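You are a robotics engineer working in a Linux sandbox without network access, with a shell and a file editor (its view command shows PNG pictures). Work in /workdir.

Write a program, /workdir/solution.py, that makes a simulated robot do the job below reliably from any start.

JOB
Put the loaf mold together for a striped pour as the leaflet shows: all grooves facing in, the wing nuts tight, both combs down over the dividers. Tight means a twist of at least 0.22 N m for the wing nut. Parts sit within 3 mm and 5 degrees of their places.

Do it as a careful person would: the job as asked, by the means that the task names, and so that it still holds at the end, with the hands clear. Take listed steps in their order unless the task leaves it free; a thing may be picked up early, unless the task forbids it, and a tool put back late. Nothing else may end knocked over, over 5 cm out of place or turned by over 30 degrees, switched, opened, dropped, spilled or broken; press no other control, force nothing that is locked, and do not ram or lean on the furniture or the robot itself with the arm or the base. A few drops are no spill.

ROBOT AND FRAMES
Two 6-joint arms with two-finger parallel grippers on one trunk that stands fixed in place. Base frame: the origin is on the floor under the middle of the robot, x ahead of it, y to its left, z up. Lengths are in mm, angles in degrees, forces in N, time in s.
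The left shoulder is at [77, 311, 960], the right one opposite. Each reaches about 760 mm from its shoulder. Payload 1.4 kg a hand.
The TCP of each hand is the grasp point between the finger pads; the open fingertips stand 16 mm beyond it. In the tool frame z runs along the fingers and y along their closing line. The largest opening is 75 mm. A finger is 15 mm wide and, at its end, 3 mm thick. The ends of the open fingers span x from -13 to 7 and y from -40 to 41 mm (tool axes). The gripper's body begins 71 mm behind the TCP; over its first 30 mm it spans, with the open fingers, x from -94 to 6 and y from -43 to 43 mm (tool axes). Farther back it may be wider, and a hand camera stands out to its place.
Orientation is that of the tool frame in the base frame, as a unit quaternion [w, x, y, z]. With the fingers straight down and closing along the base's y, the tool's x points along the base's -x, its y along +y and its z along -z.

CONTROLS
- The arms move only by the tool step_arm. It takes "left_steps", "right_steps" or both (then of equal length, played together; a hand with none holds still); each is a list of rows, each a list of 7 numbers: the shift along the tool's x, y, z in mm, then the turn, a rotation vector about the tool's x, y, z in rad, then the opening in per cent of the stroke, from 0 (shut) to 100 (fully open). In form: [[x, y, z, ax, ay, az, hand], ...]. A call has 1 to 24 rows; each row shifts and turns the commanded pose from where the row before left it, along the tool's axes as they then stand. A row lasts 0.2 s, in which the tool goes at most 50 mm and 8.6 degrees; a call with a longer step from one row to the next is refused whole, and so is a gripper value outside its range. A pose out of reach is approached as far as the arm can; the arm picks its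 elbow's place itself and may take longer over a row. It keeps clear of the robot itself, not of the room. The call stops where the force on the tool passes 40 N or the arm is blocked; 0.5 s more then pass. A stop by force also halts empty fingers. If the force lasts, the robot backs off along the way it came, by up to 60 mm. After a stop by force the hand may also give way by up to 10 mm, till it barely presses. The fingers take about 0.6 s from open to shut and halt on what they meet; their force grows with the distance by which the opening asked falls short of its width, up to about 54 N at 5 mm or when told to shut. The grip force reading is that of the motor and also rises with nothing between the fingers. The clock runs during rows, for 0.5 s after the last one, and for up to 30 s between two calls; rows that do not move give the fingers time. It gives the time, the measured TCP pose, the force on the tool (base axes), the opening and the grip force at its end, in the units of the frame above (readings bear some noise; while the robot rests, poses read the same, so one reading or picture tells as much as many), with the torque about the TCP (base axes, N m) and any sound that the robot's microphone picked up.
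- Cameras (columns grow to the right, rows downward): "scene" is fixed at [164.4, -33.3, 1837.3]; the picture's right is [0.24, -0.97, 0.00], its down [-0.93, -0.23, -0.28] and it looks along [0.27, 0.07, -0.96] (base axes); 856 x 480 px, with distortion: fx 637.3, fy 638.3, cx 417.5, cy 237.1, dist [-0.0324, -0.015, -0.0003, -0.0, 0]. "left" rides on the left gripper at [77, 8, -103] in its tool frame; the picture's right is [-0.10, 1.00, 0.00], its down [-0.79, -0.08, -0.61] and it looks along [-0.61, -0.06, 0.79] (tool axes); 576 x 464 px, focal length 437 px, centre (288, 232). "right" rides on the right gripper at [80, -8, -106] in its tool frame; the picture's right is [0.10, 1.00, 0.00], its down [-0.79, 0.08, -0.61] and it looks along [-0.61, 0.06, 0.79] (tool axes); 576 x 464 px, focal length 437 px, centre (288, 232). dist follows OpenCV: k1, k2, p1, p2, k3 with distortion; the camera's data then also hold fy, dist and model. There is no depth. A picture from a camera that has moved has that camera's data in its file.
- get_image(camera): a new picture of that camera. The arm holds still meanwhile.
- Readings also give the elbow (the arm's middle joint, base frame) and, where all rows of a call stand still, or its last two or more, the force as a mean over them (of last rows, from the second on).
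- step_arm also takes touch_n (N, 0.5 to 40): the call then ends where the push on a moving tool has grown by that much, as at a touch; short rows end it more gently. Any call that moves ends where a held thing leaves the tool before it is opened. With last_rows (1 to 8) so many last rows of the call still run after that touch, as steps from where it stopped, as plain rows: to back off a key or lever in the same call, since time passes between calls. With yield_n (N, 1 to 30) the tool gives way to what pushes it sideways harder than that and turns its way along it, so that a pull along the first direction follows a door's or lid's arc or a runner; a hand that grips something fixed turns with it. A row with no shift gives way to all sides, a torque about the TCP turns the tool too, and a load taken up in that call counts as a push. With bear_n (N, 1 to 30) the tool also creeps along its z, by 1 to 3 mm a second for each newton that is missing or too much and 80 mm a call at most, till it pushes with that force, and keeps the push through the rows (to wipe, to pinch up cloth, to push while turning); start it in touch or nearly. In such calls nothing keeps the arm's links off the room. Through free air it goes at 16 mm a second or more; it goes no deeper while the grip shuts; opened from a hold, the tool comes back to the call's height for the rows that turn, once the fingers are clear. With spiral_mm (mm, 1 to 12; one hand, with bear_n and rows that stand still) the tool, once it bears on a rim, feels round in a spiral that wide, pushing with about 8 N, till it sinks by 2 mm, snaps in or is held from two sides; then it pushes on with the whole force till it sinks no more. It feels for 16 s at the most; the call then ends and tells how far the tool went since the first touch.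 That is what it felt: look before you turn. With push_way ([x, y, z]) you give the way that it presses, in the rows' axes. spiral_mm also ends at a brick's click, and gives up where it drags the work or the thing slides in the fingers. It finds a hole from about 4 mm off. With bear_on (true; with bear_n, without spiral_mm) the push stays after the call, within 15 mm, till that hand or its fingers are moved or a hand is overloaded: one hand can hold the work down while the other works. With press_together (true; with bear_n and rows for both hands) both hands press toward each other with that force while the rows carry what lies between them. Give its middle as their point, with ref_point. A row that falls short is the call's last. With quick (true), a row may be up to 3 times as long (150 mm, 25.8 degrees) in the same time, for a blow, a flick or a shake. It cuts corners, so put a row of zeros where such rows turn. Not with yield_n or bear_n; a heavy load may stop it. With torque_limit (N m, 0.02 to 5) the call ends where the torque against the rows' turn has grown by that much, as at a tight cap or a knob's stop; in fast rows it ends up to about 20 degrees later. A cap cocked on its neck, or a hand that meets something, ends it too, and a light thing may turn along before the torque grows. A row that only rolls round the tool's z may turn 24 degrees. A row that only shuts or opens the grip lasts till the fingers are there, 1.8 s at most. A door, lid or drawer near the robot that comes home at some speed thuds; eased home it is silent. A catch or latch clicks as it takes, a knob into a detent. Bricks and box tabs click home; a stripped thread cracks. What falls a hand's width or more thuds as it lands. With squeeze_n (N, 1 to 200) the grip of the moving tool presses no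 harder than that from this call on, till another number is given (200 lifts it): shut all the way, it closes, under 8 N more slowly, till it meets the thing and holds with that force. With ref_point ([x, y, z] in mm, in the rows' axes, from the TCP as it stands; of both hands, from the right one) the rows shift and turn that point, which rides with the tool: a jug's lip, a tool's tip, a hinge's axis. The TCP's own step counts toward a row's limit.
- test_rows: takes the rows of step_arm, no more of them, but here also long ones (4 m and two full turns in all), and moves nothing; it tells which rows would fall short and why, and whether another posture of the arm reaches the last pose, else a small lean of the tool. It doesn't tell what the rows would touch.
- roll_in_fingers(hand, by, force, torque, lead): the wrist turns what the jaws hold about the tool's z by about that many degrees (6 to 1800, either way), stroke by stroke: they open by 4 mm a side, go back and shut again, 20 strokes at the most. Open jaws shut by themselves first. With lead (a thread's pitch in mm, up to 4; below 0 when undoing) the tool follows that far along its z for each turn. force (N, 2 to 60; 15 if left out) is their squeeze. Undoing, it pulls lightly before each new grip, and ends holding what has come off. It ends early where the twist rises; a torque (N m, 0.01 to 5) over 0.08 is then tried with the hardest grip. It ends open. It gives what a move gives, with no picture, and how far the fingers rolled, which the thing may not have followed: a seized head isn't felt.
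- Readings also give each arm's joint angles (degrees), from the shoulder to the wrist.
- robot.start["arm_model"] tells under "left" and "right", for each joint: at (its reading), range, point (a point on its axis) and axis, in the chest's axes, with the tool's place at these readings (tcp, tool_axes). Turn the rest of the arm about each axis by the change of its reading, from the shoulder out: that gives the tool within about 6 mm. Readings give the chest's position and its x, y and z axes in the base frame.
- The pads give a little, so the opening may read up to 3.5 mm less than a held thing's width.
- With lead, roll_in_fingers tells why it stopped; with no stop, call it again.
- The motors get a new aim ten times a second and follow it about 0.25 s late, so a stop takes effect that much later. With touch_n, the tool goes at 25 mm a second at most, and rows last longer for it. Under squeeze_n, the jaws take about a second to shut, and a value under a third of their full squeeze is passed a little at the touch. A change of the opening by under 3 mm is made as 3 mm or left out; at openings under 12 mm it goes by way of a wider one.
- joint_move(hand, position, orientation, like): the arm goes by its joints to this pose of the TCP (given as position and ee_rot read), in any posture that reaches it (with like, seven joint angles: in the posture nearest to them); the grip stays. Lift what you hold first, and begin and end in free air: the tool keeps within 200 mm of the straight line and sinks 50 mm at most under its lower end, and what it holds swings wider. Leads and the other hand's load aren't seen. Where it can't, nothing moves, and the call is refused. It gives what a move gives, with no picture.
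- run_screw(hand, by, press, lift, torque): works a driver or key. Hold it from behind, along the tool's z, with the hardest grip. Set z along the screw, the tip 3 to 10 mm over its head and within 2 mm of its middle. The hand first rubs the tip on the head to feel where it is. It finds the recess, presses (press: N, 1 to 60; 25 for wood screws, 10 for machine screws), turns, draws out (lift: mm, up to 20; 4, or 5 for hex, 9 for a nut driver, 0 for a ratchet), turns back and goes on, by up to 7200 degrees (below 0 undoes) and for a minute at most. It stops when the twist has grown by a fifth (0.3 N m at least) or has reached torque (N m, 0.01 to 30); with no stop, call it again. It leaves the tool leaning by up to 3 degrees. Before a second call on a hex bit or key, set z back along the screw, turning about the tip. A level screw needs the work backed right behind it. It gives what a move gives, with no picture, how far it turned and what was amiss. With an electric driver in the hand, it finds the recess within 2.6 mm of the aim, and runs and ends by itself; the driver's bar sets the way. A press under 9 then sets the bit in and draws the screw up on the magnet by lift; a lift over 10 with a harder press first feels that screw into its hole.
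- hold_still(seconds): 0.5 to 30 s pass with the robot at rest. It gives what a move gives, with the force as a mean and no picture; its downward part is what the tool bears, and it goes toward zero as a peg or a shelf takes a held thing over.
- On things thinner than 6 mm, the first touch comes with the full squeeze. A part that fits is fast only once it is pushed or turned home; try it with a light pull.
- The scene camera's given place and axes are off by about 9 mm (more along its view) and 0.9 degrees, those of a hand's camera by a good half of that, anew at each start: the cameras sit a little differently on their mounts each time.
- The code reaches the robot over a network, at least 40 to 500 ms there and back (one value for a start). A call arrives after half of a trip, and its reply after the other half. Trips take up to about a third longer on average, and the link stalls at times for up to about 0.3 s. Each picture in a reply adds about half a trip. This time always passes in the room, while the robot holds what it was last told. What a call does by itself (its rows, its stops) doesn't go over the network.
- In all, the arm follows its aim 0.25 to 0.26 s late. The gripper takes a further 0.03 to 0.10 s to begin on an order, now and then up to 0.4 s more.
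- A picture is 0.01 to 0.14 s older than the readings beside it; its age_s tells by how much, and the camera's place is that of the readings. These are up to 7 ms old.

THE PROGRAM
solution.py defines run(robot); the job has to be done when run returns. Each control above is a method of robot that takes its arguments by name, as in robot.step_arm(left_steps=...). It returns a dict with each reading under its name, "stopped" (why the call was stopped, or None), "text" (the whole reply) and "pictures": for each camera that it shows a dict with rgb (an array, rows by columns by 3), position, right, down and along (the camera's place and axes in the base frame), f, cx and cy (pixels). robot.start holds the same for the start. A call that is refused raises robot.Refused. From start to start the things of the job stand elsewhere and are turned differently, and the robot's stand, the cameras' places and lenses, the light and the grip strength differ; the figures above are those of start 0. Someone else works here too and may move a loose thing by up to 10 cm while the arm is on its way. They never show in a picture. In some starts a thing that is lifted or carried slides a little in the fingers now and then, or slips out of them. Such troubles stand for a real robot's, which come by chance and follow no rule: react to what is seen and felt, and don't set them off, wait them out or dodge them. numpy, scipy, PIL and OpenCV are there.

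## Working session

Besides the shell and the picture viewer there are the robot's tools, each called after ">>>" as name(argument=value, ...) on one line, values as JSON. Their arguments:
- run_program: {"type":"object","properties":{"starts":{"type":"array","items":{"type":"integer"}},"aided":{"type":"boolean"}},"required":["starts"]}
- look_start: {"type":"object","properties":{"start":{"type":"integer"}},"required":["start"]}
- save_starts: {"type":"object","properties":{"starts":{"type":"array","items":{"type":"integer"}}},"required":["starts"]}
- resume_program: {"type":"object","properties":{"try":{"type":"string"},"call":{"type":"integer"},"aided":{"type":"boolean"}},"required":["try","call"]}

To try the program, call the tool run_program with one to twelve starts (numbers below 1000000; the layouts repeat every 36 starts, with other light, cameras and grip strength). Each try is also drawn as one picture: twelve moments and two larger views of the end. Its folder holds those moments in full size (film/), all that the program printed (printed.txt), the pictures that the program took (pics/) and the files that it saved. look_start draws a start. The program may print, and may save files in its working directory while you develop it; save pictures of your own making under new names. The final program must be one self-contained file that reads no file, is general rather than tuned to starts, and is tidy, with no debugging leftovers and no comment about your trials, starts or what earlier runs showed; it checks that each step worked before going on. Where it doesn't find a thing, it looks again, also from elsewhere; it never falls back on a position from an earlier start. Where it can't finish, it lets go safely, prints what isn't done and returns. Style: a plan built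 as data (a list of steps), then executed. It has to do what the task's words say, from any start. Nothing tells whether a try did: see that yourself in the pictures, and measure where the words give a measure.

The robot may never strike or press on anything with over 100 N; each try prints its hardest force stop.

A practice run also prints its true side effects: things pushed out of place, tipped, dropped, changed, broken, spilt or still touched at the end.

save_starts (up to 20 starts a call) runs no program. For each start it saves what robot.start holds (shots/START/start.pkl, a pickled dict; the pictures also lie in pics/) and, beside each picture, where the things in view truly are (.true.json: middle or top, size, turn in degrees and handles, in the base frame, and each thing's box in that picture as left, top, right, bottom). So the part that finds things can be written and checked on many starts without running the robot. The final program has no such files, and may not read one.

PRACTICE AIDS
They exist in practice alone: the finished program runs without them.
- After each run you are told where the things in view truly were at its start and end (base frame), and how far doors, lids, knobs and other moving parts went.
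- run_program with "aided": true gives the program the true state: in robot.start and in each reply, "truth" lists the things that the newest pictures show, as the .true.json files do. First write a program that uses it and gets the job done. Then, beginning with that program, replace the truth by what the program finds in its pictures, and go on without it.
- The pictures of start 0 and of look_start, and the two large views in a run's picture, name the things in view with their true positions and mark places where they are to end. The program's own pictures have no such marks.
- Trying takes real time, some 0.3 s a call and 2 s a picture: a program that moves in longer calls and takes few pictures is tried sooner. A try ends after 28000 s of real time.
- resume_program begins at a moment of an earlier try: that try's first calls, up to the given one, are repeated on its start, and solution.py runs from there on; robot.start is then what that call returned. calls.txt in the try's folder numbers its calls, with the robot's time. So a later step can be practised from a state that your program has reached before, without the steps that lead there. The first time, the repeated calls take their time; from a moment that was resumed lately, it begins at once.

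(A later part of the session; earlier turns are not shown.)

>>> run_program(starts=[180,200,181,182,183,184,185,187,189,190,209,215])

```text
start 180: the program ran to its end; ended at 2554 s after 1430 calls; force stops 0; side effects: none; picture: runs/035_start180/film.png
truly, at the start (base frame, mm): mold base middle [456.0, 103.0, 789.0], turned 27.0 degrees; long wall middle [508.0, 485.0, 783.0], turned -177.0 degrees; grooved end plate middle [547.0, 346.0, 783.0], turned -91.0 degrees; long wall middle [484.0, 420.0, 783.0], turned -1.0 degrees; grooved end plate middle [417.0, 349.0, 783.0], turned -91.0 degrees; divider middle [506.0, -113.0, 790.0], turned 0.0 degrees; divider middle [506.0, -153.0, 790.0], turned 0.0 degrees; divider middle [506.0, -193.0, 790.0], turned 0.0 degrees; spacer comb middle [521.0, -250.0, 767.0], turned -90.0 degrees; spacer comb middle [521.0, -295.0, 767.0], turned -90.0 degrees; wing nut middle [496.0, -351.0, 747.0], turned 34.0 degrees; wing nut middle [321.0, -348.0, 747.0], turned 76.0 degrees; wing nut middle [324.0, -178.0, 747.0], turned 73.0 degrees; mold wall board middle [483.0, 392.0, 750.0], turned -91.0 degrees; mold divider board middle [481.0, -210.0, 754.0], turned -90.0 degrees
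truly, at the end (base frame, mm): mold base middle [360.0, 104.0, 789.0], turned 81.0 degrees; long wall middle [299.0, 112.0, 796.0], turned 82.0 degrees; grooved end plate middle [375.0, 209.0, 796.0], turned 82.0 degrees; long wall middle [420.0, 94.0, 796.0], turned -99.0 degrees; grooved end plate middle [344.0, -2.0, 796.0], turned -98.0 degrees; divider middle [335.0, 108.0, 803.0], turned 82.0 degrees; divider middle [384.0, 101.0, 803.0], turned 81.0 degrees; divider middle [360.0, 105.0, 803.0], turned 82.0 degrees; spacer comb middle [364.0, 136.0, 842.0], turned 81.0 degrees; spacer comb middle [355.0, 71.0, 842.0], turned -98.0 degrees; wing nut middle [409.0, 17.0, 840.0], turned 117.0 degrees; wing nut middle [311.0, 190.0, 840.0], turned 123.0 degrees; wing nut middle [288.0, 36.0, 840.0], turned -163.0 degrees; mold wall board middle [483.0, 392.0, 750.0], turned -91.0 degrees; mold divider board middle [481.0, -210.0, 754.0], turned -90.0 degrees

start 200: the program ran to its end; ended at 2338 s after 1429 calls; force stops 0; side effects: none; picture: runs/035_start200/film.png
truly, at the start (base frame, mm): mold base middle [368.0, -28.0, 789.0], turned 39.0 degrees; long wall middle [411.0, 364.0, 783.0], turned -175.0 degrees; grooved end plate middle [445.0, 240.0, 783.0], turned -86.0 degrees; long wall middle [375.0, 309.0, 783.0], turned 4.0 degrees; grooved end plate middle [315.0, 232.0, 783.0], turned -86.0 degrees; divider middle [406.0, -263.0, 790.0], turned 0.0 degrees; divider middle [406.0, -303.0, 790.0], turned 0.0 degrees; divider middle [406.0, -343.0, 790.0], turned 0.0 degrees; spacer comb middle [421.0, -400.0, 767.0], turned -90.0 degrees; spacer comb middle [421.0, -445.0, 767.0], turned -90.0 degrees; wing nut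 middle [295.0, -412.0, 755.0], turned 13.0 degrees; wing nut middle [297.0, -472.0, 754.0], turned 163.0 degrees; wing nut middle [223.0, -322.0, 746.0], turned 3.0 degrees; wing nut middle [379.0, -521.0, 747.0], turned -35.0 degrees; mold divider board middle [381.0, -360.0, 754.0], turned -90.0 degrees; mold wall board middle [377.0, 281.0, 750.0], turned -86.0 degrees
truly, at the end (base frame, mm): mold base middle [357.0, -36.0, 789.0], turned 85.0 degrees; long wall middle [297.0, -30.0, 796.0], turned 85.0 degrees; grooved end plate middle [347.0, -142.0, 796.0], turned -95.0 degrees; long wall middle [418.0, -41.0, 796.0], turned -95.0 degrees; grooved end plate middle [367.0, 71.0, 796.0], turned 85.0 degrees; divider middle [358.0, -37.0, 803.0], turned 85.0 degrees; divider middle [383.0, -38.0, 803.0], turned 85.0 degrees; divider middle [333.0, -33.0, 803.0], turned 85.0 degrees; spacer comb middle [355.0, -68.0, 842.0], turned -95.0 degrees; spacer comb middle [361.0, -2.0, 842.0], turned -95.0 degrees; wing nut middle [289.0, -108.0, 840.0], turned 140.0 degrees; wing nut middle [304.0, 48.0, 840.0], turned 144.0 degrees; wing nut middle [411.0, -119.0, 840.0], turned 146.0 degrees; wing nut middle [425.0, 36.0, 840.0], turned 136.0 degrees; mold divider board middle [381.0, -360.0, 754.0], turned -90.0 degrees; mold wall board middle [377.0, 281.0, 750.0], turned -86.0 degrees

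start 181: the program ran to its end; ended at 1199 s after 527 calls; force stops 0; side effects: mo end is still touched; picture: runs/035_start181/film.png
truly, at the start (base frame, mm): mold base middle [458.0, -57.0, 789.0], turned -85.0 degrees; long wall middle [451.0, 415.0, 780.0], turned 51.0 degrees; grooved end plate middle [496.0, 195.0, 783.0], turned -90.0 degrees; long wall middle [431.0, 268.0, 783.0], turned 0.0 degrees; grooved end plate middle [366.0, 195.0, 783.0], turned -90.0 degrees; divider middle [465.0, -269.0, 790.0], turned 0.0 degrees; divider middle [465.0, -309.0, 790.0], turned 0.0 degrees; divider middle [465.0, -349.0, 790.0], turned 0.0 degrees; spacer comb middle [480.0, -406.0, 767.0], turned -90.0 degrees; spacer comb middle [480.0, -451.0, 767.0], turned -90.0 degrees; wing nut middle [421.0, -237.0, 747.0], turned -103.0 degrees; wing nut middle [362.0, -494.0, 747.0], turned 170.0 degrees; wing nut middle [324.0, -156.0, 747.0], turned 45.0 degrees; wing nut middle [265.0, -442.0, 747.0], turned 136.0 degrees; mold divider board middle [440.0, -366.0, 754.0], turned -90.0 degrees; mold wall board middle [431.0, 240.0, 750.0], turned -90.0 degrees
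truly, at the end (base frame, mm): mold base middle [388.0, -62.0, 789.0], turned -72.0 degrees; long wall middle [330.0, -81.0, 796.0], turned 108.0 degrees; grooved end plate middle [496.0, 195.0, 783.0], turned -90.0 degrees; long wall middle [446.0, -43.0, 796.0], turned -72.0 degrees; grooved end plate middle [365.0, 192.0, 870.0], turned -91.0 degrees; divider middle [465.0, -269.0, 790.0], turned 0.0 degrees; divider middle [465.0, -311.0, 790.0], turned 0.0 degrees; divider middle [465.0, -349.0, 790.0], turned 0.0 degrees; spacer comb middle [480.0, -451.0, 767.0], turned -90.0 degrees; wing nut middle [381.0, 454.0, 749.0], turned 61.0 degrees; wing nut middle [349.0, -437.0, 757.0], turned -161.0 degrees; mold wall board middle [431.0, 240.0, 750.0], turned -90.0 degrees; loaf mold leaflet middle [723.0, -53.0, 873.0], turned -83.0 degrees
STOPPED at fit end plate 1 no place to put a plate down

start 182: the program ran to its end; ended at 2684 s after 1315 calls; force stops 0; side effects: none; picture: runs/035_start182/film.png
truly, at the start (base frame, mm): mold base middle [414.0, 138.0, 789.0], turned -80.0 degrees; long wall middle [405.0, 600.0, 781.0], turned 136.0 degrees; grooved end plate middle [446.0, 395.0, 783.0], turned -90.0 degrees; long wall middle [381.0, 468.0, 783.0], turned 0.0 degrees; grooved end plate middle [316.0, 395.0, 783.0], turned -90.0 degrees; divider middle [406.0, -63.0, 790.0], turned 0.0 degrees; divider middle [406.0, -103.0, 790.0], turned 0.0 degrees; divider middle [406.0, -143.0, 790.0], turned 0.0 degrees; spacer comb middle [421.0, -200.0, 767.0], turned -90.0 degrees; spacer comb middle [421.0, -245.0, 767.0], turned -90.0 degrees; wing nut middle [269.0, -295.0, 746.0], turned 2.0 degrees; wing nut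 middle [465.0, -303.0, 747.0], turned -105.0 degrees; mold divider board middle [381.0, -160.0, 754.0], turned -90.0 degrees; mold wall board middle [381.0, 440.0, 750.0], turned -90.0 degrees; loaf mold leaflet middle [672.0, 137.0, 873.0], turned -85.0 degrees
truly, at the end (base frame, mm): mold base middle [360.0, 140.0, 789.0], turned -86.0 degrees; long wall middle [299.0, 136.0, 796.0], turned 94.0 degrees; grooved end plate middle [353.0, 247.0, 796.0], turned 94.0 degrees; long wall middle [421.0, 144.0, 796.0], turned -86.0 degrees; grooved end plate middle [367.0, 33.0, 796.0], turned -87.0 degrees; divider middle [361.0, 139.0, 803.0], turned -86.0 degrees; divider middle [385.0, 141.0, 803.0], turned -86.0 degrees; divider middle [336.0, 138.0, 803.0], turned 94.0 degrees; spacer comb middle [359.0, 173.0, 842.0], turned 94.0 degrees; spacer comb middle [363.0, 107.0, 842.0], turned 93.0 degrees; wing nut middle [426.0, 66.0, 840.0], turned 168.0 degrees; wing nut middle [294.0, 214.0, 840.0], turned 135.0 degrees; wing nut middle [416.0, 221.0, 840.0], turned 167.0 degrees; wing nut middle [304.0, 58.0, 840.0], turned -30.0 degrees; mold wall board middle [381.0, 440.0, 750.0], turned -90.0 degrees; mold divider board middle [381.0, -160.0, 754.0], turned -90.0 degrees

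start 183: the program ran to its end; ended at 2544 s after 1313 calls; force stops 0; side effects: none; picture: runs/035_start183/film.png
truly, at the start (base frame, mm): mold base middle [465.0, -25.0, 789.0], turned -91.0 degrees; long wall middle [458.0, 498.0, 780.0], turned -48.0 degrees; grooved end plate middle [542.0, 283.0, 783.0], turned -94.0 degrees; long wall middle [427.0, 356.0, 783.0], turned -173.0 degrees; grooved end plate middle [413.0, 292.0, 783.0], turned -94.0 degrees; divider middle [478.0, -223.0, 790.0], turned 4.0 degrees; divider middle [481.0, -262.0, 790.0], turned 4.0 degrees; divider middle [484.0, -302.0, 790.0], turned 4.0 degrees; spacer comb middle [503.0, -358.0, 767.0], turned -86.0 degrees; spacer comb middle [506.0, -403.0, 767.0], turned -86.0 degrees; wing nut middle [624.0, -45.0, 747.0], turned -71.0 degrees; wing nut middle [295.0, -153.0, 747.0], turned 34.0 degrees; wing nut middle [387.0, -494.0, 747.0], turned 165.0 degrees; wing nut middle [481.0, -491.0, 747.0], turned -152.0 degrees; mold wall board middle [481.0, 333.0, 750.0], turned -94.0 degrees; mold divider board middle [460.0, -321.0, 754.0], turned -86.0 degrees
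truly, at the end (base frame, mm): mold base middle [381.0, -3.0, 789.0], turned -98.0 degrees; long wall middle [441.0, -12.0, 796.0], turned -98.0 degrees; grooved end plate middle [395.0, 103.0, 796.0], turned 82.0 degrees; long wall middle [320.0, 5.0, 796.0], turned 82.0 degrees; grooved end plate middle [366.0, -110.0, 796.0], turned -98.0 degrees; divider middle [356.0, 0.0, 803.0], turned 82.0 degrees; divider middle [381.0, -4.0, 803.0], turned 82.0 degrees; divider middle [405.0, -6.0, 803.0], turned 82.0 degrees; spacer comb middle [377.0, -36.0, 842.0], turned -98.0 degrees; spacer comb middle [386.0, 30.0, 842.0], turned -98.0 degrees; wing nut middle [310.0, -72.0, 840.0], turned -44.0 degrees; wing nut middle [331.0, 83.0, 840.0], turned 141.0 degrees; wing nut middle [430.0, -89.0, 840.0], turned 135.0 degrees; wing nut middle [452.0, 66.0, 840.0], turned 166.0 degrees; mold divider board middle [460.0, -321.0, 754.0], turned -86.0 degrees; mold wall board middle [481.0, 333.0, 750.0], turned -94.0 degrees

start 184: the program ran to its end; ended at 2490 s after 1432 calls; force stops 0; side effects: none; picture: runs/035_start184/film.png
truly, at the start (base frame, mm): mold base middle [502.0, 29.0, 789.0], turned 17.0 degrees; long wall middle [503.0, 548.0, 751.0], turned -168.0 degrees; grooved end plate middle [591.0, 324.0, 783.0], turned -87.0 degrees; long wall middle [523.0, 394.0, 783.0], turned 3.0 degrees; grooved end plate middle [461.0, 318.0, 783.0], turned -87.0 degrees; divider middle [560.0, -164.0, 790.0], turned 0.0 degrees; divider middle [560.0, -204.0, 790.0], turned 0.0 degrees; divider middle [560.0, -244.0, 790.0], turned 0.0 degrees; spacer comb middle [574.0, -300.0, 767.0], turned -90.0 degrees; spacer comb middle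 [574.0, -345.0, 767.0], turned -90.0 degrees; wing nut middle [621.0, -388.0, 750.0], turned -93.0 degrees; wing nut middle [457.0, -294.0, 755.0], turned 142.0 degrees; wing nut middle [378.0, -184.0, 747.0], turned -155.0 degrees; wing nut middle [471.0, -392.0, 747.0], turned 150.0 degrees; mold wall board middle [524.0, 366.0, 750.0], turned -87.0 degrees; mold divider board middle [535.0, -260.0, 754.0], turned -90.0 degrees
truly, at the end (base frame, mm): mold base middle [395.0, 28.0, 789.0], turned 84.0 degrees; long wall middle [457.0, 21.0, 796.0], turned -96.0 degrees; grooved end plate middle [408.0, 134.0, 796.0], turned 83.0 degrees; long wall middle [336.0, 35.0, 796.0], turned 84.0 degrees; grooved end plate middle [385.0, -78.0, 796.0], turned -97.0 degrees; divider middle [560.0, -164.0, 790.0], turned 0.0 degrees; divider middle [560.0, -204.0, 790.0], turned 0.0 degrees; divider middle [560.0, -244.0, 790.0], turned 0.0 degrees; spacer comb middle [574.0, -300.0, 767.0], turned -90.0 degrees; spacer comb middle [574.0, -345.0, 767.0], turned -90.0 degrees; wing nut middle [343.0, 112.0, 840.0], turned -62.0 degrees; wing nut middle [408.0, 95.0, 770.0], turned 155.0 degrees; wing nut middle [366.0, 112.0, 768.0], turned 84.0 degrees; wing nut middle [382.0, 97.0, 770.0], turned 103.0 degrees; mold wall board middle [524.0, 366.0, 750.0], turned -87.0 degrees; mold divider board middle [535.0, -260.0, 754.0], turned -90.0 degrees
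STOPPED at start wing nut 2 no nut can be taken hold of

start 185: the program ran to its end; ended at 2235 s after 1124 calls; force stops 0; side effects: none; picture: runs/035_start185/film.png
truly, at the start (base frame, mm): mold base middle [514.0, 127.0, 789.0], turned -81.0 degrees; long wall middle [443.0, 553.0, 783.0], turned 173.0 degrees; grooved end plate middle [550.0, 416.0, 783.0], turned -85.0 degrees; long wall middle [478.0, 483.0, 783.0], turned 5.0 degrees; grooved end plate middle [420.0, 404.0, 783.0], turned -85.0 degrees; divider middle [512.0, -65.0, 790.0], turned -1.0 degrees; divider middle [512.0, -105.0, 790.0], turned -1.0 degrees; divider middle [511.0, -145.0, 790.0], turned -1.0 degrees; spacer comb middle [524.0, -247.0, 767.0], turned -91.0 degrees; wing nut middle [367.0, 99.0, 747.0], turned -127.0 degrees; wing nut middle [322.0, -256.0, 747.0], turned -81.0 degrees; wing nut middle [471.0, -318.0, 747.0], turned -79.0 degrees; wing nut middle [298.0, -122.0, 747.0], turned -122.0 degrees; mold divider board middle [486.0, -161.0, 754.0], turned -91.0 degrees; mold wall board middle [481.0, 455.0, 750.0], turned -85.0 degrees
truly, at the end (base frame, mm): mold base middle [365.0, 146.0, 789.0], turned -88.0 degrees; long wall middle [303.0, 143.0, 796.0], turned 92.0 degrees; grooved end plate middle [360.0, 252.0, 796.0], turned 92.0 degrees; long wall middle [426.0, 147.0, 796.0], turned -88.0 degrees; grooved end plate middle [368.0, 38.0, 796.0], turned -89.0 degrees; divider middle [390.0, 147.0, 803.0], turned -88.0 degrees; divider middle [339.0, 146.0, 803.0], turned 92.0 degrees; divider middle [365.0, 147.0, 803.0], turned 92.0 degrees; spacer comb middle [364.0, 178.0, 842.0], turned -88.0 degrees; spacer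 comb middle [365.0, 112.0, 842.0], turned -88.0 degrees; wing nut middle [428.0, 70.0, 840.0], turned 134.0 degrees; wing nut middle [301.0, 222.0, 840.0], turned 121.0 degrees; wing nut middle [423.0, 226.0, 840.0], turned 166.0 degrees; wing nut middle [306.0, 66.0, 840.0], turned 144.0 degrees; mold wall board middle [481.0, 455.0, 750.0], turned -85.0 degrees; mold divider board middle [486.0, -161.0, 754.0], turned -91.0 degrees

start 187: the program ran to its end; ended at 2460 s after 1264 calls; force stops 0; side effects: none; picture: runs/035_start187/film.png
truly, at the start (base frame, mm): mold base middle [436.0, 16.0, 789.0], turned -93.0 degrees; long wall middle [472.0, 475.0, 780.0], turned 26.0 degrees; grooved end plate middle [498.0, 275.0, 783.0], turned -82.0 degrees; long wall middle [437.0, 330.0, 783.0], turned -173.0 degrees; grooved end plate middle [369.0, 257.0, 783.0], turned -82.0 degrees; divider middle [456.0, -213.0, 790.0], turned 0.0 degrees; divider middle [456.0, -253.0, 790.0], turned 0.0 degrees; divider middle [456.0, -293.0, 790.0], turned 0.0 degrees; spacer comb middle [471.0, -350.0, 767.0], turned -90.0 degrees; spacer comb middle [471.0, -395.0, 767.0], turned -90.0 degrees; wing nut middle [282.0, -390.0, 749.0], turned -27.0 degrees; wing nut middle [265.0, -168.0, 747.0], turned -96.0 degrees; wing nut middle [354.0, -454.0, 747.0], turned -93.0 degrees; wing nut middle [407.0, -179.0, 747.0], turned 40.0 degrees; mold divider board middle [431.0, -310.0, 754.0], turned -90.0 degrees; mold wall board middle [428.0, 310.0, 750.0], turned -82.0 degrees
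truly, at the end (base frame, mm): mold base middle [371.0, -8.0, 789.0], turned -93.0 degrees; long wall middle [432.0, -11.0, 796.0], turned -93.0 degrees; grooved end plate middle [366.0, -115.0, 796.0], turned -93.0 degrees; long wall middle [311.0, -5.0, 796.0], turned 87.0 degrees; grooved end plate middle [377.0, 99.0, 796.0], turned 88.0 degrees; divider middle [347.0, -8.0, 803.0], turned 87.0 degrees; divider middle [396.0, -9.0, 803.0], turned 87.0 degrees; divider middle [372.0, -9.0, 803.0], turned 87.0 degrees; spacer comb middle [370.0, -41.0, 842.0], turned -93.0 degrees; spacer comb middle [373.0, 24.0, 842.0], turned -92.0 degrees; wing nut middle [429.0, -89.0, 840.0], turned -37.0 degrees; wing nut middle [314.0, 72.0, 840.0], turned 144.0 degrees; wing nut middle [436.0, 67.0, 840.0], turned 131.0 degrees; mold divider board middle [431.0, -310.0, 754.0], turned -90.0 degrees; mold wall board middle [428.0, 310.0, 750.0], turned -82.0 degrees

start 189: the program ran to its end; ended at 2382 s after 1303 calls; force stops 0; side effects: none; picture: runs/035_start189/film.png
truly, at the start (base frame, mm): mold base middle [427.0, 71.0, 789.0], turned -88.0 degrees; long wall middle [373.0, 574.0, 780.0], turned 33.0 degrees; grooved end plate middle [444.0, 359.0, 783.0], turned -89.0 degrees; long wall middle [346.0, 402.0, 783.0], turned 0.0 degrees; grooved end plate middle [314.0, 357.0, 783.0], turned -89.0 degrees; divider middle [406.0, -113.0, 790.0], turned 0.0 degrees; divider middle [406.0, -153.0, 790.0], turned 0.0 degrees; divider middle [406.0, -193.0, 790.0], turned 0.0 degrees; spacer comb middle [421.0, -250.0, 767.0], turned -90.0 degrees; spacer comb middle [421.0, -295.0, 767.0], turned -90.0 degrees; wing nut middle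 [315.0, -248.0, 755.0], turned -172.0 degrees; wing nut middle [213.0, 7.0, 747.0], turned 124.0 degrees; mold divider board middle [381.0, -210.0, 754.0], turned -90.0 degrees; mold wall board middle [379.0, 403.0, 750.0], turned -89.0 degrees; loaf mold leaflet middle [659.0, 152.0, 873.0], turned -95.0 degrees
truly, at the end (base frame, mm): mold base middle [356.0, 106.0, 789.0], turned -90.0 degrees; long wall middle [417.0, 106.0, 796.0], turned -89.0 degrees; grooved end plate middle [356.0, 212.0, 796.0], turned 90.0 degrees; long wall middle [295.0, 105.0, 796.0], turned 90.0 degrees; grooved end plate middle [357.0, -2.0, 796.0], turned -90.0 degrees; divider middle [382.0, 106.0, 803.0], turned -89.0 degrees; divider middle [331.0, 106.0, 803.0], turned 90.0 degrees; divider middle [356.0, 106.0, 803.0], turned 91.0 degrees; spacer comb middle [356.0, 139.0, 842.0], turned -90.0 degrees; spacer comb middle [357.0, 72.0, 842.0], turned -90.0 degrees; wing nut middle [295.0, 183.0, 840.0], turned 135.0 degrees; wing nut middle [417.0, 28.0, 840.0], turned 26.0 degrees; wing nut middle [295.0, 27.0, 840.0], turned -35.0 degrees; wing nut middle [417.0, 184.0, 840.0], turned 120.0 degrees; mold wall board middle [379.0, 403.0, 750.0], turned -89.0 degrees; mold divider board middle [381.0, -210.0, 754.0], turned -90.0 degrees

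start 190: the program ran to its end; ended at 2427 s after 1294 calls; force stops 0; side effects: none; picture: runs/035_start190/film.png
truly, at the start (base frame, mm): mold base middle [545.0, 28.0, 789.0], turned -92.0 degrees; long wall middle [456.0, 225.0, 783.0], turned -174.0 degrees; grooved end plate middle [543.0, 302.0, 783.0], turned -87.0 degrees; long wall middle [475.0, 371.0, 783.0], turned 3.0 degrees; grooved end plate middle [414.0, 295.0, 783.0], turned -87.0 degrees; divider middle [507.0, -167.0, 790.0], turned -6.0 degrees; divider middle [504.0, -207.0, 790.0], turned -6.0 degrees; divider middle [500.0, -247.0, 790.0], turned -6.0 degrees; spacer comb middle [509.0, -305.0, 767.0], turned -96.0 degrees; spacer comb middle [504.0, -350.0, 767.0], turned -96.0 degrees; wing nut middle [362.0, 96.0, 747.0], turned 23.0 degrees; wing nut middle [391.0, -358.0, 755.0], turned 114.0 degrees; wing nut middle [373.0, 6.0, 747.0], turned 143.0 degrees; wing nut middle [331.0, -37.0, 747.0], turned -101.0 degrees; mold wall board middle [476.0, 343.0, 750.0], turned -87.0 degrees; mold divider board middle [473.0, -261.0, 754.0], turned -96.0 degrees
truly, at the end (base frame, mm): mold base middle [387.0, 36.0, 789.0], turned -102.0 degrees; long wall middle [327.0, 50.0, 796.0], turned 77.0 degrees; grooved end plate middle [410.0, 141.0, 796.0], turned 77.0 degrees; long wall middle [447.0, 23.0, 796.0], turned -102.0 degrees; grooved end plate middle [365.0, -68.0, 796.0], turned -103.0 degrees; divider middle [363.0, 42.0, 803.0], turned 78.0 degrees; divider middle [411.0, 31.0, 803.0], turned 78.0 degrees; divider middle [388.0, 36.0, 803.0], turned 78.0 degrees; spacer comb middle [394.0, 69.0, 842.0], turned -103.0 degrees; spacer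 comb middle [380.0, 5.0, 842.0], turned -103.0 degrees; wing nut middle [345.0, 126.0, 840.0], turned 140.0 degrees; wing nut middle [464.0, 99.0, 840.0], turned -58.0 degrees; wing nut middle [311.0, -27.0, 840.0], turned -47.0 degrees; wing nut middle [430.0, -53.0, 840.0], turned 133.0 degrees; mold wall board middle [476.0, 343.0, 750.0], turned -87.0 degrees; mold divider board middle [473.0, -261.0, 754.0], turned -96.0 degrees

start 209: the program ran to its end; ended at 2057 s after 1268 calls; force stops 0; side effects: none; picture: runs/035_start209/film.png
truly, at the start (base frame, mm): mold base middle [362.0, -51.0, 789.0], turned -19.0 degrees; long wall middle [380.0, 205.0, 783.0], turned -6.0 degrees; grooved end plate middle [446.0, 264.0, 783.0], turned -94.0 degrees; long wall middle [386.0, 340.0, 783.0], turned -4.0 degrees; grooved end plate middle [317.0, 272.0, 783.0], turned -94.0 degrees; divider middle [406.0, -213.0, 790.0], turned 0.0 degrees; divider middle [406.0, -253.0, 790.0], turned 0.0 degrees; divider middle [406.0, -293.0, 790.0], turned 0.0 degrees; spacer comb middle [421.0, -350.0, 767.0], turned -90.0 degrees; spacer comb middle [421.0, -395.0, 767.0], turned -90.0 degrees; wing nut middle [230.0, -428.0, 747.0], turned -75.0 degrees; wing nut middle [408.0, -456.0, 747.0], turned -13.0 degrees; wing nut middle [481.0, -440.0, 749.0], turned 58.0 degrees; wing nut middle [305.0, -445.0, 747.0], turned 65.0 degrees; mold wall board middle [384.0, 313.0, 750.0], turned -94.0 degrees; mold divider board middle [381.0, -310.0, 754.0], turned -90.0 degrees
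truly, at the end (base frame, mm): mold base middle [365.0, 16.0, 789.0], turned -81.0 degrees; long wall middle [305.0, 6.0, 796.0], turned 99.0 degrees; grooved end plate middle [383.0, -90.0, 796.0], turned -81.0 degrees; long wall middle [426.0, 25.0, 796.0], turned -81.0 degrees; grooved end plate middle [348.0, 122.0, 796.0], turned 99.0 degrees; divider middle [340.0, 13.0, 803.0], turned 99.0 degrees; divider middle [389.0, 20.0, 803.0], turned 99.0 degrees; divider middle [365.0, 15.0, 803.0], turned 99.0 degrees; spacer comb middle [370.0, -17.0, 842.0], turned -81.0 degrees; spacer comb middle [360.0, 49.0, 842.0], turned -81.0 degrees; wing nut middle [413.0, 102.0, 840.0], turned 139.0 degrees; wing nut middle [293.0, 83.0, 840.0], turned 140.0 degrees; wing nut middle [317.0, -71.0, 840.0], turned 152.0 degrees; wing nut middle [438.0, -52.0, 840.0], turned 171.0 degrees; mold divider board middle [381.0, -310.0, 754.0], turned -90.0 degrees; mold wall board middle [384.0, 312.0, 750.0], turned -93.0 degrees

start 215: the program ran to its end; ended at 2524 s after 1503 calls; force stops 0; side effects: none; picture: runs/035_start215/film.png
truly, at the start (base frame, mm): mold base middle [514.0, 71.0, 789.0], turned 161.0 degrees; long wall middle [640.0, 431.0, 783.0], turned 10.0 degrees; grooved end plate middle [594.0, 299.0, 783.0], turned -86.0 degrees; long wall middle [525.0, 368.0, 783.0], turned 4.0 degrees; grooved end plate middle [464.0, 291.0, 783.0], turned -86.0 degrees; divider middle [556.0, -163.0, 790.0], turned 0.0 degrees; divider middle [556.0, -203.0, 790.0], turned 0.0 degrees; divider middle [556.0, -243.0, 790.0], turned 0.0 degrees; spacer comb middle [571.0, -300.0, 767.0], turned -90.0 degrees; spacer comb middle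 [571.0, -345.0, 767.0], turned -90.0 degrees; wing nut middle [527.0, -409.0, 747.0], turned 38.0 degrees; wing nut middle [422.0, -398.0, 747.0], turned 104.0 degrees; wing nut middle [351.0, -245.0, 747.0], turned 60.0 degrees; wing nut middle [467.0, -351.0, 755.0], turned -172.0 degrees; mold divider board middle [531.0, -260.0, 754.0], turned -90.0 degrees; mold wall board middle [527.0, 340.0, 750.0], turned -86.0 degrees
truly, at the end (base frame, mm): mold base middle [399.0, 12.0, 789.0], turned 96.0 degrees; long wall middle [461.0, 18.0, 796.0], turned -84.0 degrees; grooved end plate middle [389.0, 118.0, 796.0], turned 96.0 degrees; long wall middle [339.0, 5.0, 796.0], turned 96.0 degrees; grooved end plate middle [410.0, -95.0, 796.0], turned -84.0 degrees; divider middle [375.0, 10.0, 803.0], turned 96.0 degrees; divider middle [425.0, 15.0, 803.0], turned 96.0 degrees; divider middle [400.0, 12.0, 803.0], turned 96.0 degrees; spacer comb middle [403.0, -21.0, 842.0], turned -84.0 degrees; spacer comb middle [398.0, 44.0, 842.0], turned 96.0 degrees; wing nut middle [468.0, -60.0, 840.0], turned 166.0 degrees; wing nut middle [346.0, -72.0, 840.0], turned 153.0 degrees; wing nut middle [452.0, 96.0, 840.0], turned 119.0 degrees; wing nut middle [331.0, 83.0, 840.0], turned 121.0 degrees; mold wall board middle [527.0, 340.0, 750.0], turned -86.0 degrees; mold divider board middle [530.0, -260.0, 754.0], turned -90.0 degrees
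```

```bash
cd /workdir; for s in 180 200 181 182 183 184 185 187 189 190 209 215; do echo "== $s $(grep -h 'REPORT' runs/035_start$s/notes.txt | cut -c1-120) $(grep -h 'ERRORS' runs/035_start$s/notes.txt | grep -o '[0-9]\.[0-9]' | sort | tail -1)"; grep -h "TROUBLE" runs/035_start$s/notes.txt | cut -c1-70 | tr '\n' ';' | sed 's/TROUBLE //g' | cut -c1-600; echo; done
```

```text
== 180 [47] REPORT [off 7] table 272.5,-537.5 1.4

== 200 [57] REPORT [off 7] nut:1/28 table 177.5,-692.5 1.5
[79] lost sight of a nut;

== 181 [38] REPORT [off 16] comb:4/6 table 212.5,-687.5 
[177] lost sight of a nut;[193] lost sight of a nut;[235] lost sight of a nut;[251] lost sight of a nut;[499] no place to put a plate down;[503] no place to put a plate down;[506] no place to put a plate down;[509] no place to put a plate down;[512] no place to put a plate down;[515] no place to put a plate down;[518] no place to put a plate down;[521] no place to put a plate down;[524] no place to put a plate down;[527] no place to put a plate down;

== 182 [39] REPORT [off 1] nut:1/30 +nut[ 217. -250.] table 182.5,-492.5 1.5

== 183 [63] REPORT [off 6] table 272.5,-642.5 1.2
[1085] a straight move leads out of reach;

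== 184 [66] REPORT [off 12] table 317.5,-592.5 
[254] missed the grip on a nut;[272] missed the grip on a nut;[384] lost sight of a nut;[529] a place is out of reach;[782] a straight move leads out of reach;[809] lost sight of a nut;[855] lost sight of a nut;[967] a nut does not take on its thread;[1020] a nut does not take on its thread;[1114] cannot get hold of the wings of a nut;[1242] a nut does not take on its thread;[1246] lost sight of a nut;[1396] no nut can be taken hold of;[1400] no nut can be taken hold of;[1404] no nut can be taken hold of;[1408] no nut can be taken hold of;[1412] no nut can be taken hold of;[1416] no nut can be

== 185 [40] REPORT [off 7] +board[489. 453.] table 282.5,-492.5 1.7

== 187 [68] REPORT [off 6] wall:1/5 table 232.5,-637.5 1.5

== 189 [48] REPORT [off 13] table 182.5,-527.5 1.3
[101] the hand is blocked at a nut;

== 190 [60] REPORT [off 14] table 267.5,-592.5 1.4
[112] lost sight of a nut;[131] lost sight of a nut;

== 209 [43] REPORT [off 11] table 172.5,-642.5 1.4

== 215 [52] REPORT [off 15] +board[ 523. -254.] table 317.5,-582.5 1.8
[203] lost sight of a nut;[865] lost sight of a nut;
```

```bash
cd /workdir && tools/m 35_181 455 530 | grep -v "votes" | cut -c1-190 | head -50
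```

```text
[455] line up [ 0.99 0.09 71.62 0.15 -0.75 -0.05] 1.02
[457] line up [ 0.86 0.15 70.53 0.08 -0.78 -0.04] 0.9
[459] line up [ 1.3 1.05 65.99 0.44 -0.46 -0.12] 1.82
[461] line up [ 0.88 0.21 67.02 -0.15 -0.1 0.26] 1.12
[463] engage [ 0.64 0.39 62.81 0.04 0.03 -0.07] [0.21 0.1 ] p[310.4 -76.3 883. ] F[ 0.9 -2.4 0.7] gap 21.9 g 52.9 
[465] engage [ 0.76 -0.42 62.97 0.03 0.26 -0.12] [ 0.8 -0.18] p[311.1 -75.6 883.1] F[ 0.2 -1.2 -0.7] gap 21.9 g 53.2 
[467] engage [ 0.69 -0.57 62.11 -0.05 -0.18 0.03] [-0.89 -0.21] p[311.3 -76.1 882.3] F[ 0.2 -1.8 -0.3] gap 21.9 g 52.8 
[470] line up [ 0.86 -0.62 66.18 0.11 -0.29 0.06] 1.12
[472] line up [ 0.77 -0.5 69.83 -0.01 -0.16 0.07] 0.99
[474] line up [ 0.77 -0.03 67.67 -0.03 -0.17 0.03] 0.77
[476] line up [ 0.17 0.83 69.39 0.31 0.01 -0. ] 0.85
[478] engage [ 0.64 0.03 59.21 0.03 -0.19 0.04] [-3.8 -3.1] p[310.8 -76.3 879.4] F[ 0.3 -0.2 -2.6] gap 21.9 g 53.0 
[481] sunk [ 0.11 0.29 0.41 -0.09 -0.26 0.24] [-0.08 0.89] p[311. -76.9 820.6] F[ 0.3 0. -0.1] gap 21.9 g 53.0 stopped i
[481] centre [0.17 0. 0. ]
[486] seated [ 0.01 -0.09 0.16 0.09 -0.08 0.07]
[486] STEP 6 fit end plate 1 cpu 167
[486] TAKE plate right [349.79 193.76 783.32] lean 48 [-0. -0. -1.] 11.8
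[496] at grip [ 3.63 -3.21 2.45 0.29 0.07 -0.45]
[497] shut p[345.8 192.1 806.1] F[ 0.5 -0.4 0.1] gap 11.3 g 53.1 
[498] lifted p[345. 190.1 858.6] F[-0.3 0.7 -1.3] gap 11.3 g 52.6 
[499] in hand [ 1.3 -0.21 0.17 0.07 -2.96 -0.26]
[499] TROUBLE no place to put a plate down
[499] RECOVER no place to put a plate down []
[503] TROUBLE no place to put a plate down
[503] RECOVER no place to put a plate down []
[506] TROUBLE no place to put a plate down
[506] RECOVER no place to put a plate down []
[509] TROUBLE no place to put a plate down
[509] RECOVER no place to put a plate down []
[512] TROUBLE no place to put a plate down
[512] RECOVER no place to put a plate down []
[515] TROUBLE no place to put a plate down
[515] RECOVER no place to put a plate down []
[518] TROUBLE no place to put a plate down
[518] RECOVER no place to put a plate down []
[521] TROUBLE no place to put a plate down
[521] RECOVER no place to put a plate down []
[524] TROUBLE no place to put a plate down
[524] RECOVER no place to put a plate down []
[527] TROUBLE no place to put a plate down
[527] STOPPED fit end plate 1 no place to put a plate down
```

```bash
cd /workdir; wc -l src/*.py; ls runs | tail -20
```

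```text
   196 src/a_kin.py
   183 src/b_shapes.py
   303 src/c_fit.py
   190 src/d_belief.py
   177 src/e_space.py
   271 src/f_cell.py
   367 src/g_plan.py
   353 src/h_hands.py
   142 src/i_fitting.py
   174 src/j_nuts.py
   133 src/k_base.py
   351 src/l_survey.py
   215 src/z_job.py
  3055 total
034_start134
034_start135
034_start136
034_start138
034_start140
034_start141
034_start142
034_start144
035_start180
035_start181
035_start182
035_start183
035_start184
035_start185
035_start187
035_start189
035_start190
035_start200
035_start209
035_start215
```

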